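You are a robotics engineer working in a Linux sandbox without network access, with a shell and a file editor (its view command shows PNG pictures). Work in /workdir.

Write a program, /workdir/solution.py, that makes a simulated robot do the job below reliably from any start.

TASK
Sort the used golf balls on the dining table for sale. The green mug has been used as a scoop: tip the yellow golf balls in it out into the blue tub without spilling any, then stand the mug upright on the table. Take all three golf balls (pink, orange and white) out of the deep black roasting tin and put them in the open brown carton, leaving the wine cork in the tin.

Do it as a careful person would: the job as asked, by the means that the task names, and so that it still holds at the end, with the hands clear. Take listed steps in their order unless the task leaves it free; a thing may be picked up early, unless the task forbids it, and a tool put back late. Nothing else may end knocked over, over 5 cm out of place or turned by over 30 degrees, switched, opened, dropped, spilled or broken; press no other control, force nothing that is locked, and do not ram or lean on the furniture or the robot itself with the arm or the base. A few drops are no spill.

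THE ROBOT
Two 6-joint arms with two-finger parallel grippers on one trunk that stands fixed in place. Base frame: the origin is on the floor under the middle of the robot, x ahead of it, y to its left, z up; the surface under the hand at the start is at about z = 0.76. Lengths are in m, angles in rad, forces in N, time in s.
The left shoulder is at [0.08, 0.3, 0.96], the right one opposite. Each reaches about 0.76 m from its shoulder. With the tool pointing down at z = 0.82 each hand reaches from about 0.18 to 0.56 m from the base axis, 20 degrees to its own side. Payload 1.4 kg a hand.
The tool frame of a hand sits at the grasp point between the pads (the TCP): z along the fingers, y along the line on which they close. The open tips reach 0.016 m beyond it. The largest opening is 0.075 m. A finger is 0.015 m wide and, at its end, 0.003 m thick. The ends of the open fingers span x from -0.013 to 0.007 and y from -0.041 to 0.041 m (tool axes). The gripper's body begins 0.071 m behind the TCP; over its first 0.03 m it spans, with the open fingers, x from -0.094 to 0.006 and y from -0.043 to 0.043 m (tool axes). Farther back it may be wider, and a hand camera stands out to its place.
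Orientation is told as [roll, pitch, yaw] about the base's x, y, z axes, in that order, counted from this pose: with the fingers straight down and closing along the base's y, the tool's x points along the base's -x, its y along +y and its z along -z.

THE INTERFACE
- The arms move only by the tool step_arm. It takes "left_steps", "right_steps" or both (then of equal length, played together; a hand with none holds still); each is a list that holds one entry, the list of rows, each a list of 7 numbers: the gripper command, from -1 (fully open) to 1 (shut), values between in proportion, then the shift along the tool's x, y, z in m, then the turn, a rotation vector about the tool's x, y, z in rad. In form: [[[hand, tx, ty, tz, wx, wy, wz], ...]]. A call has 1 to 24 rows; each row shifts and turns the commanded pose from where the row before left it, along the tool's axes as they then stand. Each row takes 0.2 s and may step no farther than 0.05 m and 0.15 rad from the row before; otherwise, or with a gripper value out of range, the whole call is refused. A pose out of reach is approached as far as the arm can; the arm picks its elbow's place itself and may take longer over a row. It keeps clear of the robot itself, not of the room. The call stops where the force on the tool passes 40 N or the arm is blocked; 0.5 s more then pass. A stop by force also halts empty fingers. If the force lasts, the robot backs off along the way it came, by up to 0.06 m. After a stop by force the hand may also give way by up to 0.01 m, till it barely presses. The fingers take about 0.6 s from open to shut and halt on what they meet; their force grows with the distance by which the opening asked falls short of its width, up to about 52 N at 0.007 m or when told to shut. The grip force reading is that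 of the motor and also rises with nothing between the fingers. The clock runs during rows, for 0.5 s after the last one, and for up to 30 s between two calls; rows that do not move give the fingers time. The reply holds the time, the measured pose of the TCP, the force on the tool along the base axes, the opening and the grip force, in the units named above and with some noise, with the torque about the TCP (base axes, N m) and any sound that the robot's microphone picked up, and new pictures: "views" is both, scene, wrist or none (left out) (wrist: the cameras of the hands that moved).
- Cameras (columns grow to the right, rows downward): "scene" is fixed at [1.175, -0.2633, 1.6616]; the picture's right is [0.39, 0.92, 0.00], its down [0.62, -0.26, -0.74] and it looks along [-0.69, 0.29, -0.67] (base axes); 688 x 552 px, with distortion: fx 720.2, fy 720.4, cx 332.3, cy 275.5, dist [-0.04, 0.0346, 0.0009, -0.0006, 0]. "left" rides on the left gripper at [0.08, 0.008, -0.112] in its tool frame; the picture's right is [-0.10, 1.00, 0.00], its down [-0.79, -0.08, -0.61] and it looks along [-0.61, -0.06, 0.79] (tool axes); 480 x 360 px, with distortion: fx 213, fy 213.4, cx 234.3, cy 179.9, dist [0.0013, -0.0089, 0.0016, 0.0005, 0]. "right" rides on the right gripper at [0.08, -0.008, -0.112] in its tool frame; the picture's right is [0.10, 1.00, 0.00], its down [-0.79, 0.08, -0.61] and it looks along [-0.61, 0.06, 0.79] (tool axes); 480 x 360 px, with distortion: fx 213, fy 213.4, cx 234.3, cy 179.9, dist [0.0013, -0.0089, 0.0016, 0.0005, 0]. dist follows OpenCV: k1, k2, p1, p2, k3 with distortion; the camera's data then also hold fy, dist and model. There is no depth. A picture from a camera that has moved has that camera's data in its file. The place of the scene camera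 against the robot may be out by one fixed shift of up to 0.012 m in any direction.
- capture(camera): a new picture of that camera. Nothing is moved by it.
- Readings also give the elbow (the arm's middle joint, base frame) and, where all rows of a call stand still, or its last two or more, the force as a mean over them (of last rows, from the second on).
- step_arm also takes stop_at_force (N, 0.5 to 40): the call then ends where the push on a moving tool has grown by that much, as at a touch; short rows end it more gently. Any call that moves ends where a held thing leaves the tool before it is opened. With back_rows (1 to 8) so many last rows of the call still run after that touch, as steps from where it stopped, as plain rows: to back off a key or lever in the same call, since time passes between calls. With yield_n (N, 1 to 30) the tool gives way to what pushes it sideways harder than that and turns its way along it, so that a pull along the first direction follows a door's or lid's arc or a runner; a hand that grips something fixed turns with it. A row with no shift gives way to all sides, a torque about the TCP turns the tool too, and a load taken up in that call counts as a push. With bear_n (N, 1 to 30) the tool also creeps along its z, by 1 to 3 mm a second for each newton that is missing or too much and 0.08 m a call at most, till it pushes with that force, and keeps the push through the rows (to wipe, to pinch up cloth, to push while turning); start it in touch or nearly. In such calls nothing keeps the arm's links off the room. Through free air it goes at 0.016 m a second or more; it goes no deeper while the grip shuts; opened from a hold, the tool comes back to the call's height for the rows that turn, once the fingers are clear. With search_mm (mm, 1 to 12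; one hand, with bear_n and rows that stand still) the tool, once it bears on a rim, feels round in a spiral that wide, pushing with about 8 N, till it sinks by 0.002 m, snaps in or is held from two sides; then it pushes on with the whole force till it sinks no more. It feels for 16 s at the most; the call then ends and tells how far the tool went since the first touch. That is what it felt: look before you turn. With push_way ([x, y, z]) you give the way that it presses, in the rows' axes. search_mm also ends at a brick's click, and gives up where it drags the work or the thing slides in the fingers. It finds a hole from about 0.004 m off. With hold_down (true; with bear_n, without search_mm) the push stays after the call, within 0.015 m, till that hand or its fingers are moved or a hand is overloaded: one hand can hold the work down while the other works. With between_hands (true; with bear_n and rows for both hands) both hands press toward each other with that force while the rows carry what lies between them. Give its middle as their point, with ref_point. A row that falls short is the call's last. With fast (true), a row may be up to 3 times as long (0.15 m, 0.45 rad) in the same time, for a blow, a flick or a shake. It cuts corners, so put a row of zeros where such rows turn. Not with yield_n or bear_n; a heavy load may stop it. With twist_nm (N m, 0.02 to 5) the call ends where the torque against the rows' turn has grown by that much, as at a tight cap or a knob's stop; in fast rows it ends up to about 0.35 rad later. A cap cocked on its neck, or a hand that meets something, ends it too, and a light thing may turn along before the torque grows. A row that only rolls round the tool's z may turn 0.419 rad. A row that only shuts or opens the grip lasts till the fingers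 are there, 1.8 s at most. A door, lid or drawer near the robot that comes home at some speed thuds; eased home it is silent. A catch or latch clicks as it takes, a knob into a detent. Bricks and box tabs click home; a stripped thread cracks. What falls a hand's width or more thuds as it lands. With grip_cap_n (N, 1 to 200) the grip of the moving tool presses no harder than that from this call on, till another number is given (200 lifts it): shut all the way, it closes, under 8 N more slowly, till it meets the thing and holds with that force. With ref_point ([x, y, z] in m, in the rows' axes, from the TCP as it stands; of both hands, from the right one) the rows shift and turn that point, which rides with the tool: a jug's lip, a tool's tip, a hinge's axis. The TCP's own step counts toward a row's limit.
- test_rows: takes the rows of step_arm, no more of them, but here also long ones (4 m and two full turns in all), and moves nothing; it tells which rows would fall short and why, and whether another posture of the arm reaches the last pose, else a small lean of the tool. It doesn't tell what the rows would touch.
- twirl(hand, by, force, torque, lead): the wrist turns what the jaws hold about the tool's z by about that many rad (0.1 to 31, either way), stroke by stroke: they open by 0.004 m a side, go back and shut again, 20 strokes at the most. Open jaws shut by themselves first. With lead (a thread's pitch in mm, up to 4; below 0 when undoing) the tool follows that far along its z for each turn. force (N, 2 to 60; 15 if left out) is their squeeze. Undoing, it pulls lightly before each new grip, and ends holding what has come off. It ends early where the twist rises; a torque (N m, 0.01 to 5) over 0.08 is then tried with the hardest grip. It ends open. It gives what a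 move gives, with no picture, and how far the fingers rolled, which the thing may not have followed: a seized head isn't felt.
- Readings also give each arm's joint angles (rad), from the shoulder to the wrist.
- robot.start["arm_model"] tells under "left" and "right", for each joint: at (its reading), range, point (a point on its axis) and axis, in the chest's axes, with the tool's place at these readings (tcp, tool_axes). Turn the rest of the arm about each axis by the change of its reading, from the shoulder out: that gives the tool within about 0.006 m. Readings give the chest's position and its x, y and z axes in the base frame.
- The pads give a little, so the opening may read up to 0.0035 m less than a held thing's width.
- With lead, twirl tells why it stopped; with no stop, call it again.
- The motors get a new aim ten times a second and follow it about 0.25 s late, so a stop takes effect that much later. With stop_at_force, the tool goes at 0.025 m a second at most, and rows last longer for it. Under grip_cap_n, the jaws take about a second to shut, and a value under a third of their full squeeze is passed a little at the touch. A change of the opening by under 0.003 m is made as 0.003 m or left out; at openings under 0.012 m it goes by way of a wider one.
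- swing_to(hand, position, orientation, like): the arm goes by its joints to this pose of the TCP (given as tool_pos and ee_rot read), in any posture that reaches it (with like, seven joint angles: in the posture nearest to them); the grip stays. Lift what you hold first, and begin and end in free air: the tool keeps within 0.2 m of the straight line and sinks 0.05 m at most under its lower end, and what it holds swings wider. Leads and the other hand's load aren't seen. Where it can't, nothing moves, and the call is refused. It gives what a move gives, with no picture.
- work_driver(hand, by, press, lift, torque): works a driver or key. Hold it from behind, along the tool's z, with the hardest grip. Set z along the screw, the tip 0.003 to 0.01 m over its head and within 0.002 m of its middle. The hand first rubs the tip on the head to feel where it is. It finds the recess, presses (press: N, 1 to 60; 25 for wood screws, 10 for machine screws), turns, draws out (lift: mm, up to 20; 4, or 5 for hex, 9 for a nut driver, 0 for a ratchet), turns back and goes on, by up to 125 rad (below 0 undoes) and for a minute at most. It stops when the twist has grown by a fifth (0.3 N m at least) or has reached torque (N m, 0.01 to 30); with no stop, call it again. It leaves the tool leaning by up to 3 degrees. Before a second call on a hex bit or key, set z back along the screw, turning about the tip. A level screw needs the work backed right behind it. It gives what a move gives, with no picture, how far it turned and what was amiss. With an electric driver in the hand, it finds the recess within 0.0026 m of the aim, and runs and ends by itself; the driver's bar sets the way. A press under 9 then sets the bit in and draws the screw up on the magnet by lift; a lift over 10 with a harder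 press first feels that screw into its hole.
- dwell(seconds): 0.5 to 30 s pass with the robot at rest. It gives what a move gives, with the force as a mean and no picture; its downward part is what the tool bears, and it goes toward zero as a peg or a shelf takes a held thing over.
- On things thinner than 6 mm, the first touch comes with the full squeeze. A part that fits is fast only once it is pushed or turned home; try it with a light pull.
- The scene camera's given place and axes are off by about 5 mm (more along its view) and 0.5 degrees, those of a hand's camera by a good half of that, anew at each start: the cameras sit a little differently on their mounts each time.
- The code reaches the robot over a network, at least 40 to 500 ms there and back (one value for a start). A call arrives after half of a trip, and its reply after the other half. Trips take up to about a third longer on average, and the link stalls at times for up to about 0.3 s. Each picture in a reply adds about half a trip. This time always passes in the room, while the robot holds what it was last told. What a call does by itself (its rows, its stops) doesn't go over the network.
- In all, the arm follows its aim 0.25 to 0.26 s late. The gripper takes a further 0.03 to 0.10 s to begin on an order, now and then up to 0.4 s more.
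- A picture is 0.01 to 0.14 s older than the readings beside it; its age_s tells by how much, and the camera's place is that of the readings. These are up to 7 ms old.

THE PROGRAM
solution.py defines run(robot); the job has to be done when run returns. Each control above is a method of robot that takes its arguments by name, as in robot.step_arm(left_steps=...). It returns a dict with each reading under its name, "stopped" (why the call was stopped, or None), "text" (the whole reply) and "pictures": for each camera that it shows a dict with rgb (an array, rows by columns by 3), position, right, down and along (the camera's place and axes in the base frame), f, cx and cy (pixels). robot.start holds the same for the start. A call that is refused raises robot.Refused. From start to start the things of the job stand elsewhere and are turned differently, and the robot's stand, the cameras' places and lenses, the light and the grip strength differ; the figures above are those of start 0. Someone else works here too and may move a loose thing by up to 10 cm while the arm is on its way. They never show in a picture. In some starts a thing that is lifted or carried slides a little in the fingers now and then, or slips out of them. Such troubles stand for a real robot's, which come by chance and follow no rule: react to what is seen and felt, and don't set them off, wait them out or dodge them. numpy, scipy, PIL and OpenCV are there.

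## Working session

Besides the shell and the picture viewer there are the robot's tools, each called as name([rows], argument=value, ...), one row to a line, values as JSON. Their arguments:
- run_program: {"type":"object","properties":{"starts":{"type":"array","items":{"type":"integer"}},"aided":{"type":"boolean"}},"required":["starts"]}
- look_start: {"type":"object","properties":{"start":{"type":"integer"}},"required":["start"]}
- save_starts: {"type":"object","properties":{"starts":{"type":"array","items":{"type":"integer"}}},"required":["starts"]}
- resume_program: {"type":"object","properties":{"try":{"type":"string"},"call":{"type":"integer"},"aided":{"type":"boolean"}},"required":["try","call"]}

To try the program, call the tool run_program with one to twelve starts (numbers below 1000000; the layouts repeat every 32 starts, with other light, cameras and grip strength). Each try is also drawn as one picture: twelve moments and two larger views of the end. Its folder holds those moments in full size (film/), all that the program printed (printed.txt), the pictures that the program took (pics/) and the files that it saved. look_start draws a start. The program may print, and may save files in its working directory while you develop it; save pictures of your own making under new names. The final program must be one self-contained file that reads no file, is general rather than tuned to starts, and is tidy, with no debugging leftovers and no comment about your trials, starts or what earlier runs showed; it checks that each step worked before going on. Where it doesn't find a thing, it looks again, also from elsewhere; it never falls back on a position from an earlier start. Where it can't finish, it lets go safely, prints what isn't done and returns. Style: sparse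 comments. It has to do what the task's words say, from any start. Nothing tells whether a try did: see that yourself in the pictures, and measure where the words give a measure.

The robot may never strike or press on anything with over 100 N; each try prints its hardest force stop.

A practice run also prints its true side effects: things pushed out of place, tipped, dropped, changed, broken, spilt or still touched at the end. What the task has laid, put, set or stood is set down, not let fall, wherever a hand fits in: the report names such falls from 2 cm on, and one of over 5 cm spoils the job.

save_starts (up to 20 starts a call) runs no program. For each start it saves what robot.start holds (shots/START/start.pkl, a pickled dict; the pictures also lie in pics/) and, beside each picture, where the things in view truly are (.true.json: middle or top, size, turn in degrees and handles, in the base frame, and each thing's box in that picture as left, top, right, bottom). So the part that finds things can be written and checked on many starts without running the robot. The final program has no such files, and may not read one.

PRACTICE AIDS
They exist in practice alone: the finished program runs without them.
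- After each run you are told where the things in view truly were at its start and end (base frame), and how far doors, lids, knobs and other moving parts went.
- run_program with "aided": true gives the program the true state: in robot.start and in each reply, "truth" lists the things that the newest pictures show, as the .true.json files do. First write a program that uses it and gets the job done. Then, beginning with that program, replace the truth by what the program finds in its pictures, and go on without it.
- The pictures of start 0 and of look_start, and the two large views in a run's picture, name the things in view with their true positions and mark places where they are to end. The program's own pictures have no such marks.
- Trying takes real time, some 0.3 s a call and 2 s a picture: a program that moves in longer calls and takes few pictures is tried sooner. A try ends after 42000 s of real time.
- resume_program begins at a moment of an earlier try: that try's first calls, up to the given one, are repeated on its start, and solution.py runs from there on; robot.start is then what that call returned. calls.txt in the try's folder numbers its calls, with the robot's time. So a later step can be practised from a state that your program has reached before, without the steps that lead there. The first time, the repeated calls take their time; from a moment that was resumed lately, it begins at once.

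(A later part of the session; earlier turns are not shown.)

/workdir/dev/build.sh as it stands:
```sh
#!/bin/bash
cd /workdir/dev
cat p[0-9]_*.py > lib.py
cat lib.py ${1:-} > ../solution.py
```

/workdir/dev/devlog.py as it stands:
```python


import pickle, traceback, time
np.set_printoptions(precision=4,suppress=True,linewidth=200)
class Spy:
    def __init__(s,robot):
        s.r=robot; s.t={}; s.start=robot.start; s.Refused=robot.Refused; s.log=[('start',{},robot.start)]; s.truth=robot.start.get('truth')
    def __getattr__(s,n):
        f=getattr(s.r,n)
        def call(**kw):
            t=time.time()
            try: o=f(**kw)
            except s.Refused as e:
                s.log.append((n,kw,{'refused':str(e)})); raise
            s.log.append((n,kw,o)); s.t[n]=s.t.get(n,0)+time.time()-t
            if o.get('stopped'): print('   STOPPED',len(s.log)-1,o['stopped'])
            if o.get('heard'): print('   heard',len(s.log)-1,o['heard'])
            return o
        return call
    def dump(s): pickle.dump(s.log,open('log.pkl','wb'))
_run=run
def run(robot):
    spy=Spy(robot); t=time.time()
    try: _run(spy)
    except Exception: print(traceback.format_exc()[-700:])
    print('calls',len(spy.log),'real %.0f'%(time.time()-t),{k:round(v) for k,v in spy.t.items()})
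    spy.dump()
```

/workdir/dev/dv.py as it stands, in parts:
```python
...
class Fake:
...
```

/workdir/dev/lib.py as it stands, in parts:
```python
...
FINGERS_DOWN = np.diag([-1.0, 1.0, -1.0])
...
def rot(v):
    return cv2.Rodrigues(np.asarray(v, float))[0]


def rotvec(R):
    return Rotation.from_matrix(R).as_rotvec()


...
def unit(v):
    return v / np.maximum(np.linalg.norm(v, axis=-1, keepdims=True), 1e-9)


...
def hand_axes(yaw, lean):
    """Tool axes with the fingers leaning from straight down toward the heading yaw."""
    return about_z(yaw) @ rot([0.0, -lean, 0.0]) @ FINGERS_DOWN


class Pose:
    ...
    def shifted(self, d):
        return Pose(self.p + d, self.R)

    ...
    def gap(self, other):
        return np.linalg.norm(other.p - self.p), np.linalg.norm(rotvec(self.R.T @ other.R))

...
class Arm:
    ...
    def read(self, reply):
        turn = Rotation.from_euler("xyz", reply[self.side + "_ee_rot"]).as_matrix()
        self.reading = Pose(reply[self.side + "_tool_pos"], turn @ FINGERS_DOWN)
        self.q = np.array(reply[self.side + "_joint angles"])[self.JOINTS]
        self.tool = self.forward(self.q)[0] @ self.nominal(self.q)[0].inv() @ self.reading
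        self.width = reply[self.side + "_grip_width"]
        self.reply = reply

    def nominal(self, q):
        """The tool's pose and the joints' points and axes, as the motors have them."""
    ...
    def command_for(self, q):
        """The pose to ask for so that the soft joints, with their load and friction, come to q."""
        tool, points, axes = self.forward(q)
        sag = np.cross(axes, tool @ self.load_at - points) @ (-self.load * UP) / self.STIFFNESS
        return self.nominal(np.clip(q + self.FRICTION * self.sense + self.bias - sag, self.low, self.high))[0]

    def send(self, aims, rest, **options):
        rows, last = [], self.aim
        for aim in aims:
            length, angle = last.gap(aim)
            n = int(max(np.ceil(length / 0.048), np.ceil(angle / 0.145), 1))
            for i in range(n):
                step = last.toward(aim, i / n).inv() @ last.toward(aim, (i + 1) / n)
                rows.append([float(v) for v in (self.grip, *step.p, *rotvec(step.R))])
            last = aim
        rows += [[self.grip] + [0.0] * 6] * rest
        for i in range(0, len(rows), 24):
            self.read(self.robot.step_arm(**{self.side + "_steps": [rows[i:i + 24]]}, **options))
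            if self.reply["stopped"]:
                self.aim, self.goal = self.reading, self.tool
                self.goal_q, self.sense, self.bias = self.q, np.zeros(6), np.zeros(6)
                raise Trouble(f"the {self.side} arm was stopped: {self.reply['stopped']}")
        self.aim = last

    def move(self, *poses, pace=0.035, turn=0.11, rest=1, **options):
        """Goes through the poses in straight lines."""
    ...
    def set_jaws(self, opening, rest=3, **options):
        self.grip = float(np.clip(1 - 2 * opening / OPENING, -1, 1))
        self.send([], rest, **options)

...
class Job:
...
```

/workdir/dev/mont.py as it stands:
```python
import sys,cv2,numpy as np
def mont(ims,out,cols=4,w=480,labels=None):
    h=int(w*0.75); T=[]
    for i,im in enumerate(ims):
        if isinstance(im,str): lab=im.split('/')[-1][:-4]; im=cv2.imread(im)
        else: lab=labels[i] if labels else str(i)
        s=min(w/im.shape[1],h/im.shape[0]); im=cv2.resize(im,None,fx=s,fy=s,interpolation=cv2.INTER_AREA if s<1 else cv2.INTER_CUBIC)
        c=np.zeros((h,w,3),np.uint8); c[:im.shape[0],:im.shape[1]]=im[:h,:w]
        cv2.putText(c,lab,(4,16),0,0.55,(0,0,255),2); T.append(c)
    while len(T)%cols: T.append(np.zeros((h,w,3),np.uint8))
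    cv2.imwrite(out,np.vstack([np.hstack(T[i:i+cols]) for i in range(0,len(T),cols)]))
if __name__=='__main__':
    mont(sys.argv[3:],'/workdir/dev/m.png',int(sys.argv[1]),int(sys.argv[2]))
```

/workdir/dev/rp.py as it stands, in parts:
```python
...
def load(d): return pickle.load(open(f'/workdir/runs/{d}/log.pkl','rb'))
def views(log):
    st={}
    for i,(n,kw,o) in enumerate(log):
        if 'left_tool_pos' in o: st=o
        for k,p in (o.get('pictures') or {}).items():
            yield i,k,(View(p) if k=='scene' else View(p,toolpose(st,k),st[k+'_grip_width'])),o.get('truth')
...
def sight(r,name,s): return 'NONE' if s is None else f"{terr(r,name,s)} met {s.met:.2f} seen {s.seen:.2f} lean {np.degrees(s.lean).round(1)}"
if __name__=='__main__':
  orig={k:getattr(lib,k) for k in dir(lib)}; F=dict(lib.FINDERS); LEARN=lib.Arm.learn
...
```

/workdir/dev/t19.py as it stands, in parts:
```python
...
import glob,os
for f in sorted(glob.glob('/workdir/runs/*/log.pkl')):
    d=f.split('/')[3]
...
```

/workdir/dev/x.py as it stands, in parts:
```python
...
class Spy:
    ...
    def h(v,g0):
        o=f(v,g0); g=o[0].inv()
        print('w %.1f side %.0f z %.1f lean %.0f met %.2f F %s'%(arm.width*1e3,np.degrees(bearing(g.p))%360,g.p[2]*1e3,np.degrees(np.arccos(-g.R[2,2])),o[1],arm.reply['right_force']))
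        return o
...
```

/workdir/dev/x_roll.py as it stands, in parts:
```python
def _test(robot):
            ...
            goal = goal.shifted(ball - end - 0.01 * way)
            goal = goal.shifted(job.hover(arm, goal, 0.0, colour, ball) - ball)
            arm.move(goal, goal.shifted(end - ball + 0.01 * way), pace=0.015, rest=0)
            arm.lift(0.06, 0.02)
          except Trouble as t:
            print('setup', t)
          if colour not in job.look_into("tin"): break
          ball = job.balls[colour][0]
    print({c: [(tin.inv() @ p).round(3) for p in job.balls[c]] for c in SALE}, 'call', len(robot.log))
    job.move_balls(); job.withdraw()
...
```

```bash
cd /workdir/dev; cat t37.py; python3 - <<'EOF'
from dv import *
log=pickle.load(open('/workdir/runs/027_start1025/log.pkl','rb')); last=None
for i,(n,kw,o) in enumerate(log):
    if 'left_tool_pos' in o: st=o
    for t in o.get('truth') or []:
        if t['name']=='monoxide detector' and o.get('pictures') and t['centre']!=last: last=t['centre']; print(i,st['clock'],t['centre'],t['yaw'],st['left_tool_pos'],st['right_tool_pos'])
EOF
cat > rpx.py <<'EOF'
# replay with a dev test routine
import sys,runpy
import lib
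src=open(sys.argv.pop(1)).read().replace('len(robot.log)','robot.i')
exec(src,lib.__dict__); lib.run=lib._test
runpy.run_path('rp.py',run_name='__main__')
EOF
timeout 500 python3 rpx.py x_roll.py 027_start1025 > o.txt 2>&1; head -40 o.txt | cut -c1-170; wc -l o.txt
```

```text
from rp import *
ims=[];labs=[]
for a in sys.argv[1:]:
    d,ids=a.split(':'); ids=list(map(int,ids.split(',')))
    for i,k,v,T in views(load(d)):
        if i in ids: ims.append(v.rgb[:,:,::-1].astype('uint8')); labs.append(f'{d[9:]} {i}')
mont(ims,'m.png',3,620,labs)
0 0.0 [0.771, 0.204, 0.777] -96.0 [0.3957, 0.2981, 0.8873] [0.3035, -0.5593, 0.8863]
264 306.1 [0.807, 0.196, 0.777] -107.0 [0.7311, 0.2567, 0.788] [0.2901, -0.4001, 0.962]
## 027_start1025
0 mug err [-3. 12. -0.] 1.2 met 0.93 seen 1.00 lean [-0. -0.]
0 tub err [-2. 13.  0.] 0.9 met 1.00 seen 1.00 lean [ 0. -0.]
0 carton err [-2. 12. -0.] 1.5 met 0.87 seen 1.00 lean [-0.  0.]
0 tin err [ 1. 11.  0.] 0.7 met 0.97 seen 0.78 lean [ 0. -0.]
0 refit mug err [-3. 14. -0.] 0.8 met 0.89 seen 1.00 lean [-0.  0.]
0 refit tub err [-3. 15. -0.] 0.9 met 1.00 seen 1.00 lean [-0.  0.]
0 refit carton err [-1. 13. -0.] 1.6 met 0.82 seen 1.00 lean [-0.  0.]
0 refit tin err [-0. 11.  0.] 0.7 met 0.97 seen 0.78 lean [ 0. -0.]
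0 orange [-5.  7. -1.]
0 white [-5.  8. -1.]
0 pink [-6.  8. -1.]
5 locate [-10.   7.  15.] [ 0.6 -1.5  0.1]
5 left learn [ 0.5 -2.2  0.4 -0.   1.2  0.2] [ -0.  -0.   0. -10.   7.] res [2]
5 refit carton err [-4.  6.  2.] 3.1 met 0.74 seen 1.00 lean [-1.2  0.6]
5 carton err [-3.  4.  1.] 3.6 met 0.67 seen 1.00 lean [-1.2  0.8]
5 orange [-5. 11.  1.] in tool [-14.4   3.8 269.8]
5 white [-4. 12.  1.] [  93. -103.  -38.] [105. -32. -38.] in tool [-78.9  22.4 289.4]
5 pink [-3. 12.  1.] in tool [-144.8   41.4  309.6]
8 locate [ 5.  8. -1.] [ 1.3  2.3 -0.2]
8 left learn [ 0.1 -0.9 -0.9  0.8 -0.2  0. ] [ 2. -1. -4. -3. 16.] res [4, 4]
8 refit carton err [-3. 12.  7.] 1.0 met 0.68 seen 1.00 lean [-0.7 -0. ]
8 carton err [-3. 13.  8.] 0.9 met 0.72 seen 1.00 lean [-0.6 -0.4]
8 orange 
8 white 
8 pink 
10 refit tin err [ 5. 14.  1.] 0.9 met 0.83 seen 0.85 lean [ 0.2 -1.2]
10 cork [array([ 7., 13., -2.])]
10 orange [-1. 12.  2.] in tool [ 44.5 -17.5 196.1]
10 white [-1. 13.  1.] in tool [-16.1   0.3 224.1]
10 pink [-1. 14.  1.] in tool [-77.5  18.1 252.9]
12 refit tin err [ 5. 14.  1.] 0.9 met 0.82 seen 0.86 lean [ 0.3 -1.3]
12 cork [array([ 7., 13., -2.])]
12 orange [-1. 12.  2.] in tool [ 53.2 -20.2 197.8]
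12 white [-1. 13.  1.] in tool [ -7.4  -2.8 226.7]
12 pink [-2. 14.  1.] in tool [-68.1  14.7 255.6]
orange 0 0.083; 12 plan [0.451 0.08  0.818] yaw -29 lean 10 room 0.014
17 orange [-2.  9.  5.] in tool [ 15.4 -12.8  99.5]
21 refit tin err [ 5. 13.  2.] 0.9 met 0.87 seen 0.81 lean [-0.2 -1.2]
21 cork [array([-1., 15., -2.])]
278 o.txt
```

```bash
cd /workdir/dev; grep -n "white 0" o.txt; sed -n '60,66p;108,112p' o.txt | cut -c1-150; echo ...; awk '$1>=174 || /^the/' o.txt | grep -v cork | cut -c1-130 | sed -n '12,110p'
```

```text
70:white 0 0.133; 44 plan [0.506 0.161 0.817] yaw -17 lean 20 room 0.040
42 refit tin err [ 4. 13.  2.] 0.1 met 0.87 seen 0.81 lean [-0.2 -1.2]
42 cork [array([-2., 15., -2.])]
42 orange [ 0. 10.  1.] in tool [  72.4 -100.7  186.6]
42 white [-1. 13.  1.] in tool [-11.4  -0.5 225.4]
42 pink [-2. 13.  1.] in tool [-72.6  17.2 254.1]
orange 4 0.005; 44 refit tin err [ 5. 13.  2.] 0.1 met 0.86 seen 0.81 lean [-0.  -1.2]
44 cork [array([-2., 14., -2.])]
85 white [-8. 14.  1.] in tool [ -4.4  -2.  340.5]
85 pink [-9. 14.  0.] in tool [-64.9  17.1 368.1]
pink 0 0.088; 85 plan [0.651 0.164 0.815] yaw 2 lean 37 room 0.017
90 pink [ 5. 14.  2.] in tool [ 55.7 -11.  179.6]
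94 refit tin err [ 1. 10.  5.] 0.3 met 1.00 seen 0.21 lean [ 0.4 -0.1]
...
pink 1 0.087; 109 plan [0.661 0.163 0.814] yaw 2 lean 44 room 0.020
setup the pink ball is not where it was
pink 2 0.086; 125 plan [0.662 0.163 0.814] yaw 2 lean 44 room 0.019
setup the pink ball is not where it was
pink 3 0.087; 141 plan [0.662 0.162 0.814] yaw 2 lean 44 room 0.019
setup the pink ball is not where it was
pink 4 0.086; 157 plan [0.662 0.162 0.814] yaw 2 lean 44 room 0.019
setup the pink ball is not where it was
{'orange': [], 'white': [array([-0.004,  0.004,  0.029])], 'pink': [array([0.066, 0.003, 0.029])]} call 173
175 refit tin err [13.  2.  0.] 1.3 met 0.90 seen 0.10 lean [0.1 0. ]
175 tin NONE
178 refit tin err [5. 6. 1.] -0.4 met 0.00 seen 0.13 lean [0.1 0.1]
178 tin NONE
181 refit tin err [11.  7. -3.] 0.6 met 0.61 seen 0.34 lean [ 0. -0.]
181 tin NONE
184 refit tin err [11.  7. -4.] 0.8 met 0.68 seen 0.55 lean [-0.1 -0.2]
184 tin err [10.  7. -4.] 0.9 met 0.68 seen 0.55 lean [-0.1 -0.1]
184 orange 
184 white [ 4. 11.  0.] in tool [ 102.3 -162.2  246.1]
184 pink [ 3. 11.  0.] in tool [  53.1 -188.   287.2]
186 refit carton err [-3. 12.  0.] 1.0 met 0.00 seen 0.00 lean [0. 0.]
186 carton NONE
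189 carton NONE
192 carton NONE
195 carton NONE
198 carton NONE
201 refit carton err [-1. 13.  0.] 1.9 met 0.00 seen 0.00 lean [0. 0.]
201 carton NONE
the carton is not to be found
204 refit tin err [11.  7.  0.] 0.8 met 0.00 seen 0.11 lean [0. 0.]
204 tin NONE
207 refit tin err [-1. 12.  0.] -0.0 met 0.00 seen 0.07 lean [0. 0.]
207 tin NONE
210 refit tin err [11. 11. -0.] -0.5 met 0.73 seen 0.39 lean [ 0.3 -0.4]
210 tin NONE
213 refit tin err [11. 12. -0.] -0.3 met 0.76 seen 0.55 lean [ 0.3 -0.9]
213 tin err [11. 12. -0.] -0.3 met 0.76 seen 0.55 lean [ 0.3 -0.9]
213 white [ 5. 12.  1.] in tool [  84.4 -142.8  205.7]
213 pink [ 5. 12.  0.] in tool [  34.8 -167.9  247.7]
216 carton err [ 7. -3.  1.] -2.0 met 0.79 seen 1.00 lean [ 0.5 -1.7]
218 refit carton err [ 4. -3.  0.] -2.3 met 0.73 seen 1.00 lean [ 1.2 -1.8]
218 carton err [ 4. -3.  0.] -2.3 met 0.73 seen 1.00 lean [ 1.1 -1.7]
219 plan [0.559 0.122 0.788] yaw -20 lean 20 room 0.014
224 white 
the white ball is not where it was
228 refit tin err [11. 12.  0.] -0.3 met 0.00 seen 0.08 lean [0. 0.]
228 tin NONE
231 refit tin err [-1. 12.  0.] -0.1 met 0.00 seen 0.08 lean [0. 0.]
231 tin NONE
234 refit tin err [-1. 12.  0.] -0.1 met 0.00 seen 0.08 lean [0. 0.]
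234 tin NONE
237 refit tin err [-1. 12.  0.] -0.1 met 0.00 seen 0.08 lean [0. 0.]
237 tin NONE
240 refit tin err [-1. 12.  0.] -0.1 met 0.00 seen 0.08 lean [0. 0.]
240 tin NONE
243 refit tin err [-1. 12.  0.] -0.1 met 0.00 seen 0.13 lean [0. 0.]
243 tin NONE
the tin is not to be found
246 refit tin at [0.554 0.121 0.76 ] met 0.00 seen 0.00 lean [0. 0.]
246 tin NONE
249 refit tin at [0.554 0.121 0.76 ] met 0.00 seen 0.00 lean [0. 0.]
249 tin NONE
252 refit tin at [0.554 0.121 0.76 ] met 0.00 seen 0.01 lean [0. 0.]
252 tin NONE
255 refit tin at [0.554 0.121 0.76 ] met 0.00 seen 0.01 lean [0. 0.]
255 tin NONE
258 refit tin at [0.554 0.121 0.76 ] met 0.00 seen 0.01 lean [0. 0.]
258 tin NONE
261 refit tin err [-1. 12.  0.] -0.0 met 0.00 seen 0.12 lean [0. 0.]
261 tin NONE
the tin is not to be found
264 refit carton err [ 4. -3.  0.] -2.3 met 0.00 seen 0.00 lean [0. 0.]
264 carton NONE
267 refit carton err [-1. 13.  0.] 1.8 met 0.00 seen 0.00 lean [0. 0.]
267 carton NONE
270 refit carton err [-1. 13.  0.] 1.9 met 0.00 seen 0.00 lean [0. 0.]
270 carton NONE
273 refit carton err [-1. 13.  0.] 1.9 met 0.00 seen 0.00 lean [0. 0.]
273 carton NONE
276 refit carton err [-1. 13.  0.] 1.9 met 0.00 seen 0.00 lean [0. 0.]
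276 carton NONE
279 refit carton err [-1. 13.  0.] 2.0 met 0.00 seen 0.00 lean [0. 0.]
279 carton NONE
Traceback (most recent call last):
  File "/workdir/dev/rpx.py", line 6, in <module>
    runpy.run_path('rp.py',run_name='__main__')
    ~~~~~~~~~~~~~~^^^^^^^^^^^^^^^^^^^^^^^^^^^^^
  File "rp.py", line 68, in <module>
    try: lib.run(r)
         ~~~~~~~^^^
  File "<string>", line 34, in _test
  File "/workdir/dev/lib.py", line 1553, in move_balls
    there = self.look_into("carton")
  File "/workdir/dev/lib.py", line 1489, in look_into
    view = self.inspect(arm, box, 0.34 if box == "tin" else 0.24)
  File "/workdir/dev/lib.py", line 1230, in inspect
```

```bash
cd /workdir/dev; cat > t61.py <<'EOF'
from rp import *
for d in sys.argv[1:]:
    log=load(d); print('##',d)
    for side in ('left','right'):
        A=Arm(Fake(log[0][2]),side); aim=A.aim; out=[]; lastd=np.zeros(3)
        for i,(n,kw,o) in enumerate(log):
            if n=='step_arm' and side+'_steps' in kw:
                for r in kw[side+'_steps'][0]: aim=aim@Pose(r[1:4],rot(r[4:7]))
                A.read(o); dd=(A.reading.p-aim.p)*1e3
                if np.linalg.norm(dd-lastd)>15: out.append(f'{i} {dd.round().astype(int).tolist()} {np.degrees(aim.gap(A.reading)[1]):.0f}deg'); lastd=dd
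                if o['stopped']: aim=A.reading
        print(side,' | '.join(out[:14]))
EOF
python3 t61.py 027_start1025 027_start1028; python3 - <<'EOF'
from rp import *
import re,collections
log=load('027_start1025')
print(log[4][2]['text'][:900]); print([k for k in log[4][2]])
c=collections.defaultdict(list)
for i,(n,kw,o) in enumerate(log):
    if n=='step_arm':
        for line in o['text'].split('\n'):
            k=re.sub(r'[-\d.]+','#',line)[:150]; c[k].append(i)
for k,v in c.items():
    if len(v)<100: print(k,v[:12])
EOF
```

```text
## 027_start1025
left 30 [10, 6, 18] 2deg | 31 [0, 4, -8] 1deg | 39 [6, -6, 10] 2deg | 40 [0, 1, -4] 0deg | 45 [0, -4, 24] 1deg | 46 [-4, 0, 7] 2deg | 54 [-5, -1, 44] 1deg | 55 [-8, 1, 28] 1deg | 63 [-14, 2, 67] 1deg | 64 [-18, 5, 49] 1deg | 66 [-13, 6, 65] 1deg | 69 [-15, 6, 50] 1deg | 72 [-25, 9, 86] 1deg | 78 [-36, 14, 117] 2deg
right 
## 027_start1028
left 
right 
taken
['stopped', 'text', 'taken', 'truth', 'pictures']
left_mean force: [#, #, #] [1, 2, 3, 6, 9, 11, 20, 26, 32, 41, 43, 52]
right_mean force: [#, #, #] [1, 2, 3, 6, 9, 11, 20, 26, 32, 41, 43, 52]
right joints allow a turn about the tool's z of: [#, #] [2, 215, 217, 219]
left hand out of reach, approached as far as the arm can: row # (row #: the arm can't take that pose from this posture; short by # m and # rad) [45, 54, 63, 93, 96, 99, 102, 185, 188, 191, 194, 239]
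left hand out of reach, approached as far as the arm can: row # (row #: joint # at its end (# is at the shoulder); short by # m and # rad) [72, 78]
left hand out of reach, approached as far as the arm can: row # (row #: the arm is stretched; short by # m and # rad) [220, 226, 227, 230, 233, 236, 245, 248, 251, 254, 257, 263]
```

```bash
cd /workdir/dev; python3 - <<'EOF'
from rp import *
import glob,os
log=load('027_start1025')
A=Arm(Fake(log[0][2]),'left'); aim=A.aim
print([k for k in log[45][2] if not k.startswith('right')])
print(log[45][2]['text'][:330])
for i,(n,kw,o) in enumerate(log[:66]):
    if n=='step_arm' and 'left_steps' in kw:
        P=[]
        for r in kw['left_steps'][0]: aim=aim@Pose(r[1:4],rot(r[4:7])); P.append(aim)
        A.read(o)
        if i in (43,45,46,47,54,55,63):
            print(i,o['clock'],[l[60:] for l in o['text'].split('\n') if 'out of reach' in l],'rows',[tuple((p.p*1e3-[0,0,760]).round().astype(int).tolist()) for p in P],'\n    read',(A.reading.p*1e3-[0,0,760]).round(),A.q.round(2))
print(A.low,A.high)
EOF
grep -l "out of reach" ../runs/*/calls.txt ../runs/*/printed.txt 2>/dev/null | head; head -3 ../runs/027_start1025/calls.txt | cut -c1-200
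python3 - <<'EOF'
import pickle,glob
for f in sorted(glob.glob('/workdir/runs/02[0-7]*/log.pkl')):
    log=pickle.load(open(f,'rb')); h=[(i,l[55:190]) for i,(n,kw,o) in enumerate(log) for l in o.get('text','').split('\n') if 'out of reach' in l]
    if h: print(f[14:-8],len(h),h[:1])
EOF
```

```text
['stopped', 'text', 'clock', 'left_tool_pos', 'left_ee_rot', 'left_force', 'left_ft_torque', 'left_grip_width', 'left_grip_force', 'left_joint angles', 'left_elbow', 'left hand out of reach, approached as far as the arm can', "left joints allow a turn about the tool's z of", 'chest position', 'chest axes', 'truth', 'pictures']
clock: 74.1
left_tool_pos: [0.5662, 0.0993, 0.8989]
left_ee_rot: [0.007, -0.351, -0.306]
left_force: [3.3, -1.6, 1.4]
left_ft_torque: [0.02, 0.05, -0.09]
left_grip_width: 0.0
left_grip_force: 39.3
left_joint angles: [0.382, 1.169, 0.0, 0.333, 1.29, 1.604, 0.072]
left_elbow: [0.3039, 0.202, 1.0628]
left hand out of reach, approac
43 71.7 [] rows [(466, 144, 216), (465, 143, 216), (465, 143, 216), (465, 143, 216), (465, 143, 216)] 
    read [465. 143. 213.] [0.38 0.42 1.36 0.96 1.59 0.03]
45 74.1 ["w 6 (row 6: the arm can't take that pose from this posture; short by 0.005 m and 0.0 rad)"] rows [(465, 143, 216), (487, 135, 213), (507, 127, 192), (527, 119, 171), (546, 111, 150), (566, 103, 130), (566, 103, 115), (566, 103, 115)] 
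    read [566.  99. 139.] [0.38 1.17 0.33 1.29 1.6  0.07]
46 75.1 [] rows [(568, 106, 122), (568, 106, 122)] 
    read [564. 106. 129.] [0.37 1.13 0.46 1.23 1.6  0.07]
47 76.0 [] rows [(568, 103, 127), (568, 103, 127)] 
    read [565. 105. 135.] [0.37 1.1  0.48 1.22 1.6  0.07]
54 85.6 ["w 6 (row 6: the arm can't take that pose from this posture; short by 0.003 m and 0.0 rad)"] rows [(465, 142, 216), (487, 134, 212), (506, 125, 192), (525, 117, 171), (545, 109, 150), (564, 100, 129), (564, 101, 114), (564, 101, 114)] 
    read [559.  99. 158.] [0.39 1.13 0.33 1.32 1.6  0.07]
55 86.6 [] rows [(565, 106, 106), (565, 106, 106)] 
    read [556. 107. 135.] [0.37 1.1  0.49 1.25 1.6  0.07]
63 97.2 ["w 6 (row 6: the arm can't take that pose from this posture; short by 0.016 m and 0.017 rad)"] rows [(464, 141, 216), (486, 133, 212), (505, 125, 192), (524, 117, 171), (544, 109, 150), (563, 101, 129), (562, 101, 114), (562, 101, 114)] 
    read [549. 103. 181.] [0.39 1.07 0.35 1.36 1.6  0.07]
[-2.5831 -1.5359  0.35   -1.5359  0.0349 -2.0595] [3.0194 2.0595 3.0543 1.5359 3.1067 2.0595]
../runs/008_start10/printed.txt
../runs/009_start10/printed.txt
../runs/009_start3/printed.txt
1 4.0 s step_arm
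2 6.5 s step_arm
3 9.9 s step_arm
025_start1025 15 [(162, "n: row 7 (row 7: the arm can't take that pose from this posture; short by 0.006 m and 0.017 rad)")]
027_start1025 27 [(45, "n: row 6 (row 6: the arm can't take that pose from this posture; short by 0.005 m and 0.0 rad)")]
```

```bash
cd /workdir/dev; python3 - <<'EOF'
from rp import *
import glob
for d in ['027_start1025','025_start1050','025_start1026','025_start1043','025_start1035']:
    log=load(d)
    for side in ('left','right'):
        A=Arm(Fake(log[0][2]),side); R=[]
        for i,(n,kw,o) in enumerate(log):
            if n=='step_arm' and side+'_steps' in kw:
                A.read(o); t,P,_=A.nominal(A.q); u=unit(P[3]-P[1])
                R.append((A.q[2],(t.p-A.reading.p)@u*1e3,np.linalg.norm(t.p-A.reading.p)*1e3,np.degrees(t.gap(A.reading)[1]),i))
        R=np.array(sorted(R)); print(d,side,R[:3].round(2).tolist(),'max',R[:,2].max().round(1))
log=load('027_start1025')
for i in (72,78,93,185,220,226,245): print(i,log[i][2]['left_joint angles'],[v for k,v in log[i][2].items() if 'reach' in k])
EOF
```

```text
027_start1025 left [[0.26, 0.06, 0.23, 0.06, 102.0], [0.27, 0.13, 0.44, 0.05, 248.0], [0.27, 0.69, 1.07, 0.13, 251.0]] max 1.3
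027_start1025 right [[1.37, 0.31, 0.41, 0.11, 215.0], [1.4, -0.13, 0.59, 0.11, 217.0], [1.8, 0.17, 0.47, 0.03, 219.0]] max 0.6
025_start1050 left [[0.59, -0.08, 0.22, 0.05, 111.0], [0.64, 0.13, 0.24, 0.12, 108.0], [0.68, -0.14, 0.61, 0.04, 106.0]] max 1.0
025_start1050 right [[1.06, -0.37, 0.57, 0.06, 29.0], [1.08, -0.13, 0.16, 0.08, 28.0], [1.11, -0.12, 1.01, 0.16, 30.0]] max 1.0
025_start1026 left [[0.78, 0.21, 0.49, 0.07, 85.0], [0.81, -0.06, 0.21, 0.09, 84.0], [0.81, 0.27, 0.62, 0.11, 83.0]] max 1.1
025_start1026 right [[0.71, 0.04, 0.31, 0.05, 5.0], [0.9, -0.22, 0.59, 0.16, 11.0], [0.91, 0.49, 0.91, 0.1, 47.0]] max 0.9
025_start1043 left [[0.55, -0.2, 0.49, 0.06, 85.0], [0.6, 0.07, 0.62, 0.03, 80.0], [0.63, 0.23, 0.57, 0.08, 82.0]] max 1.1
025_start1043 right [[0.87, 0.26, 0.28, 0.07, 41.0], [0.88, 0.12, 0.57, 0.03, 8.0], [0.95, -0.01, 0.03, 0.09, 40.0]] max 0.8
025_start1035 left [[0.62, 0.25, 0.49, 0.05, 50.0], [0.7, -0.29, 0.85, 0.07, 94.0], [0.72, -0.2, 0.47, 0.12, 56.0]] max 1.0
025_start1035 right [[0.61, -0.21, 0.67, 0.14, 43.0], [0.65, -0.12, 0.44, 0.06, 25.0], [0.78, -0.14, 0.41, 0.1, 12.0]] max 1.4
72 [0.38, 1.059, 0.0, 0.291, 1.459, 1.597, 0.059] ['row 6 (row 6: joint 4 at its end (1 is at the shoulder); short by 0.014 m and 0.017 rad)']
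78 [0.38, 0.997, 0.0, 0.278, 1.518, 1.593, 0.051] ['row 6 (row 6: joint 4 at its end (1 is at the shoulder); short by 0.019 m and 0.017 rad)']
93 [0.258, 1.07, 0.0, 0.29, 1.14, 1.742, 0.229] ["row 1 (row 1: the arm can't take that pose from this posture; short by 0.024 m and 0.017 rad)"]
185 [0.328, 1.112, 0.0, 0.309, 1.07, 1.737, 0.209] ["row 10 (row 10: the arm can't take that pose from this posture; short by 0.004 m and 0.0 rad)"]
220 [-0.028, 1.274, 0.0, 0.33, 0.955, 1.632, 0.312] ['row 15 (row 15: the arm is stretched; short by 0.018 m and 0.035 rad)']
226 [-0.044, 1.286, 0.0, 0.353, 0.948, 1.639, 0.323] ['row 1 (row 1: the arm is stretched; short by 0.01 m and 0.035 rad)']
245 [-0.054, 1.388, 0.0, 0.276, 0.846, 1.658, 0.318] ['row 6 (row 6: the arm is stretched; short by 0.016 m and 0.017 rad)']
```

```bash
cd /workdir/dev; cat > x_sync.py <<'EOF'

def _test(robot):
    job = Job(robot); arm = job.left
    def show(tag): print(tag, arm.reply['clock'], ((arm.reading.p - arm.aim.p) * 1e3).round(1), np.degrees(rotvec(arm.reading.R @ arm.aim.R.T)).round(2), 'vs goal', ((arm.tool.p - arm.goal.p) * 1e3).round(1), arm.q[2], arm.width, arm.reply['stopped'], [v for k, v in arm.reply.items() if 'reach' in k])
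    def sync():
        arm.goal, arm.goal_q, arm.sense, arm.bias = arm.tool, arm.q, np.zeros(6), np.zeros(6)
        arm.aim = arm.command_for(arm.q)
        try:
            arm.read(robot.swing_to(hand='left', position=arm.aim.p.tolist(), orientation=Rotation.from_matrix(arm.aim.R @ FINGERS_DOWN).as_euler('xyz').tolist(), like=arm.reply['left_joint angles']))
        except robot.Refused as e: print('refused', e)
        show('sync')
    A = Pose([0.4, 0.3, 1.0], hand_axes(0, 0.3)); B = Pose([0.5, 0.05, 1.0], hand_axes(-.5, 0.6))
    def tour():
        arm.move(A, rest=3); show('A'); arm.move(B, rest=3); show('B'); arm.move(A, rest=3); show('A')
    arm.set_jaws(0.03, 0)
    tour(); sync(); tour()
    arm.send([A.shifted([0.35, 0, 0]), A], 1); show('short'); sync(); tour()
    try: arm.move(A.shifted([0, 0, -0.05]), stop_at_force=0.5)
    except Trouble as t: print(t)
    show('stop'); sync(); tour()
    for e in (0.4, 0.35, 0.32, 0.3, 0.28):
        q = arm.goal_q.copy(); q[2] = e; q[1] = 1.0
        arm.send([arm.nominal(q)[0]], 1); show(f'elbow {e}')
_run = _test
EOF
cat devlog.py x_sync.py > x_tmp.py; ./build.sh x_tmp.py
```

```text
(no output)
```

run_program(starts=[1025], aided=true)

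```text
start 1025: the program ran to its end; ended at 39 s after 22 calls; force stops 0; side effects: none; picture: runs/028_start1025/film.png
truly, at the start (base frame, m): mug middle [0.541, -0.341, 0.807], turned 174.0 degrees; clean-ball tub middle [0.58, -0.174, 0.782], turned -96.0 degrees; golf ball middle [0.554, -0.355, 0.822], turned 15.0 degrees; dining table top [0.538, -0.089, 0.76], turned -96.0 degrees; muddy golf ball middle [0.489, 0.117, 0.785], turned -96.0 degrees; sale carton middle [0.449, -0.13, 0.782], turned -90.0 degrees; muddy golf ball middle [0.628, 0.103, 0.785], turned -96.0 degrees; muddy golf ball middle [0.558, 0.11, 0.785], turned -96.0 degrees; roasting tin middle [0.555, 0.11, 0.797], turned -96.0 degrees; monoxide detector test button middle [0.736, 0.178, 0.797], slid to -0.0 (shut 0.0, open 0.003); vacuum sealer start button middle [0.662, -0.694, 0.882], slid to -0.0 (shut 0.0, open 0.003); muddy golf ball middle [0.765, 0.346, 0.784], turned -10.0 degrees; wine cork middle [0.661, 0.034, 0.786], turned -96.0 degrees; monoxide detector middle [0.771, 0.204, 0.777], turned -96.0 degrees; vacuum sealer stop button middle [0.656, -0.754, 0.882], slid to -0.0 (shut 0.0, open 0.003); monoxide detector battery flap middle [0.798, 0.202, 0.798], turned to -0.0 degrees (shut 0.0, open 120.0)
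truly, at the end (base frame, m): mug middle [0.541, -0.341, 0.807], turned 174.0 degrees; clean-ball tub middle [0.58, -0.174, 0.782], turned -96.0 degrees; golf ball middle [0.554, -0.355, 0.822], turned 15.0 degrees; dining table top [0.538, -0.089, 0.76], turned -96.0 degrees; muddy golf ball middle [0.489, 0.117, 0.785], turned -96.0 degrees; sale carton middle [0.449, -0.13, 0.782], turned -90.0 degrees; monoxide detector test button middle [0.736, 0.178, 0.797], slid to -0.0 (shut 0.0, open 0.003); muddy golf ball middle [0.765, 0.346, 0.784], turned -10.0 degrees; monoxide detector battery flap middle [0.798, 0.202, 0.798], turned to -0.0 degrees (shut 0.0, open 120.0); monoxide detector middle [0.771, 0.204, 0.777], turned -96.0 degrees; to-wash tray middle [0.815, 0.315, 0.768], turned -96.0 degrees; ball washer crank middle [0.862, 0.492, 0.879], turned to 0.0 degrees (shut 0.0, open 360.0); muddy golf ball middle [0.864, 0.284, 0.784], turned -100.0 degrees; roasting tin middle [0.555, 0.11, 0.797], turned -96.0 degrees; wine cork middle [0.661, 0.034, 0.786], turned -96.0 degrees; battery tester middle [0.749, 0.06, 0.777], turned -96.0 degrees
truly, parts that move: monoxide detector test button slides from 0 (shut) to 3 (open) mm: -0 at the start, -0 to -0 on the way, -0 at the end; vacuum sealer start button slides from 0 (shut) to 3 (open) mm: -0 at the start, -0 to -0 on the way, -0 at the end; vacuum sealer stop button slides from 0 (shut) to 3 (open) mm: -0 at the start, -0 to -0 on the way, -0 at the end; monoxide detector battery flap turns from 0 (shut) to 120 (open) degrees: -0 at the start, -0 to -0 on the way, -0 at the end; battery tester contact slider slides from 0 (shut) to 10 (open) mm: 0 at the start, 0 to 0 on the way, 0 at the end; ball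 washer crank turns from 0 (shut) to 360 (open) degrees: 0 at the start, 0 to 0 on the way, 0 at the end
 None []
A 7.5 [ 3.2 -4.6 -1.3] [-0.06 -0.2   0.09] vs goal [-0.2 -4.2 -0.8] 1.581 0.0304 None []
sync 8.2 [ 0.1 -0.  -0.2] [-0.06  0.03  0.07] vs goal [ 0.1 -0.3  0. ] 1.58 0.0304 None []
A 9.6 [-1.5 -1.1 -0.2] [-0.04 -0.16  0.21] vs goal [-0.4 -0.1 -0.1] 1.576 0.0304 None []
B 12.4 [-4.3  2.3  0.6] [-0.16  0.25  0.44] vs goal [-2.3 -0.1 -0.6] 1.133 0.0304 None []
A 15.1 [ 4.  -2.4 -1.6] [0.16 0.03 0.33] vs goal [ 0.6 -2.  -1.1] 1.573 0.0304 None []
short 16.5 [139.4   0.6   6.7] [-0.11 -0.8  -0.03] vs goal [139.4   0.6   6.7] 0.356 0.0304 None ['row 4 (row 4: joint 4 at its end (1 is at the shoulder); short by 0.033 m and 0.0 rad)']
sync 17.3 [-0.8 -0.6  0.9] [ 0.06 -0.02  0.02] vs goal [ 3.3 -0.4  1.3] 0.337 0.0304 None []
A 19.3 [-5.   1.1 -4.1] [-0.13  1.16 -0.03] vs goal [-6.3  0.7 -3.4] 1.597 0.0304 None []
B 22.1 [ 1.3  4.4 -0.1] [-0.19  0.2   0.61] vs goal [ 3.3  2.  -1.3] 1.112 0.0304 None []
A 24.8 [-0.5  1.4 -2.2] [0.05 0.09 0.3 ] vs goal [-3.9  1.8 -1.7] 1.593 0.0304 None []
   STOPPED 13 stopped in row 1 (left hand): the force on the tool changed by as much as was asked; the commanded pose now lies on the row's line, as far along as the tool got
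the left arm was stopped: stopped in row 1 (left hand): the force on the tool changed by as much as was asked; the commanded pose now lies on the row's line, as far along as the tool got
stop 25.6 [0. 0. 0.] [0. 0. 0.] vs goal [0. 0. 0.] 1.595 0.0304 stopped in row 1 (left hand): the force on the tool changed by as much as was asked; the commanded pose now lies on the row's line, as far along as the tool got []
sync 26.4 [-0.6  0.3 -0. ] [0.04 0.09 0.02] vs goal [-0.  0. -0.] 1.593 0.0304 None []
A 27.8 [-0.5  0.9  0.8] [-0.27 -0.24 -0.2 ] vs goal [0.7 0.5 0. ] 1.573 0.0304 None []
B 30.5 [-4.   0.5  1. ] [0.03 0.41 0.45] vs goal [-2.  -1.9 -0.2] 1.114 0.0304 None []
A 33.3 [ 2.9 -1.3 -2. ] [ 0.26 -0.08  0.19] vs goal [-0.5 -0.9 -1.5] 1.581 0.0304 None []
elbow 0.4 35.3 [ 3.5 -2.2  7.8] [-0.09 -1.37  0.05] vs goal [242.3  -2.2  -9.1] 0.257 0.0304 None []
elbow 0.35 36.2 [ 2.3 -2.9  9.3] [-0.04 -1.48  0.08] vs goal [246.7  -2.9   9.3] 0.267 0.0304 None []
elbow 0.32 37.2 [ 1.2 -3.9  7.3] [-0.13 -1.14  0.  ] vs goal [248.5  -3.9  17.6] 0.25 0.0304 None []
elbow 0.3 38.1 [-0.  -2.6  8.3] [-0.26 -1.08 -0.  ] vs goal [249.1  -2.6  25.6] 0.243 0.0304 None []
elbow 0.28 39.1 [ 0.8 -3.4  4.1] [-0.21 -0.62 -0.08] vs goal [251.6  -3.4  28.3] 0.239 0.0304 None []
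calls 23 real 82 {'step_arm': 76, 'swing_to': 6}
```

```bash
cd /workdir/dev; python3 - <<'EOF'
from rp import *
import glob,collections,re
c=collections.Counter(); S=collections.Counter()
for f in sorted(glob.glob('/workdir/runs/*/log.pkl')):
    try: log=pickle.load(open(f,'rb'))
    except Exception: continue
    for e in log:
        if len(e)==3 and isinstance(e[2],dict):
            c.update(re.sub('left|right','X',k) for k in e[2])
            if e[2].get('stopped'): S[re.sub(r'[\d.]+|left|right','#',e[2]['stopped'])[:230]]+=1
print({k:v for k,v in c.items() if v<3000}); print(S)
A=Arm(Fake(load('027_start1025')[0][2]),'left')
for e in (.1,.2,.25,.3,.35,.4,.45,.5,.55,.6,.7):
    q=A.q0.copy(); q[2]=e; P=A.nominal(q)[1]; print(e,round(np.linalg.norm((P[3]-P[1])[[0,2]])*1e3,1),end=' | ')
print([(i,k) for i,k,v,T in views(load('027_start1028')) if 70<i<112])
EOF
python3 t37.py 027_start1028:0,73,75,81,83,86
```

```text
{'arm_model': 77, 'taken': 2542, 'heard': 4, 'X hand out of reach, approached as far as the arm can': 46, 'stopped in row 16 (X hand)': 1, 'the X forearm leant on something, up to 5 N': 1, 'stops so far': 106, 'stopped in row 1 (X hand)': 2}
Counter({'stopped in row # (# hand): the held thing # the tool; the commanded pose is now the measured one': 1, 'stopped in row # (# hand): the force on the tool passed its limit at # N (the readings are from after the stop); the commanded pose is now the measured one': 1, "stopped in row # (# hand): the force on the tool changed by as much as was asked; the commanded pose now lies on the row's line, as far along as the tool got": 1})
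0.1 514.9 | 0.2 516.1 | 0.25 516.2 | 0.3 516.0 | 0.35 515.4 | 0.4 514.6 | 0.45 513.4 | 0.5 511.9 | 0.55 510.0 | 0.6 507.9 | 0.7 502.6 | [(73, 'left'), (75, 'left'), (77, 'left'), (79, 'left'), (81, 'left'), (83, 'left'), (85, 'left'), (87, 'left'), (90, 'right'), (95, 'left'), (97, 'left'), (99, 'left'), (101, 'left'), (103, 'left'), (105, 'left'), (107, 'left'), (110, 'right')]
```

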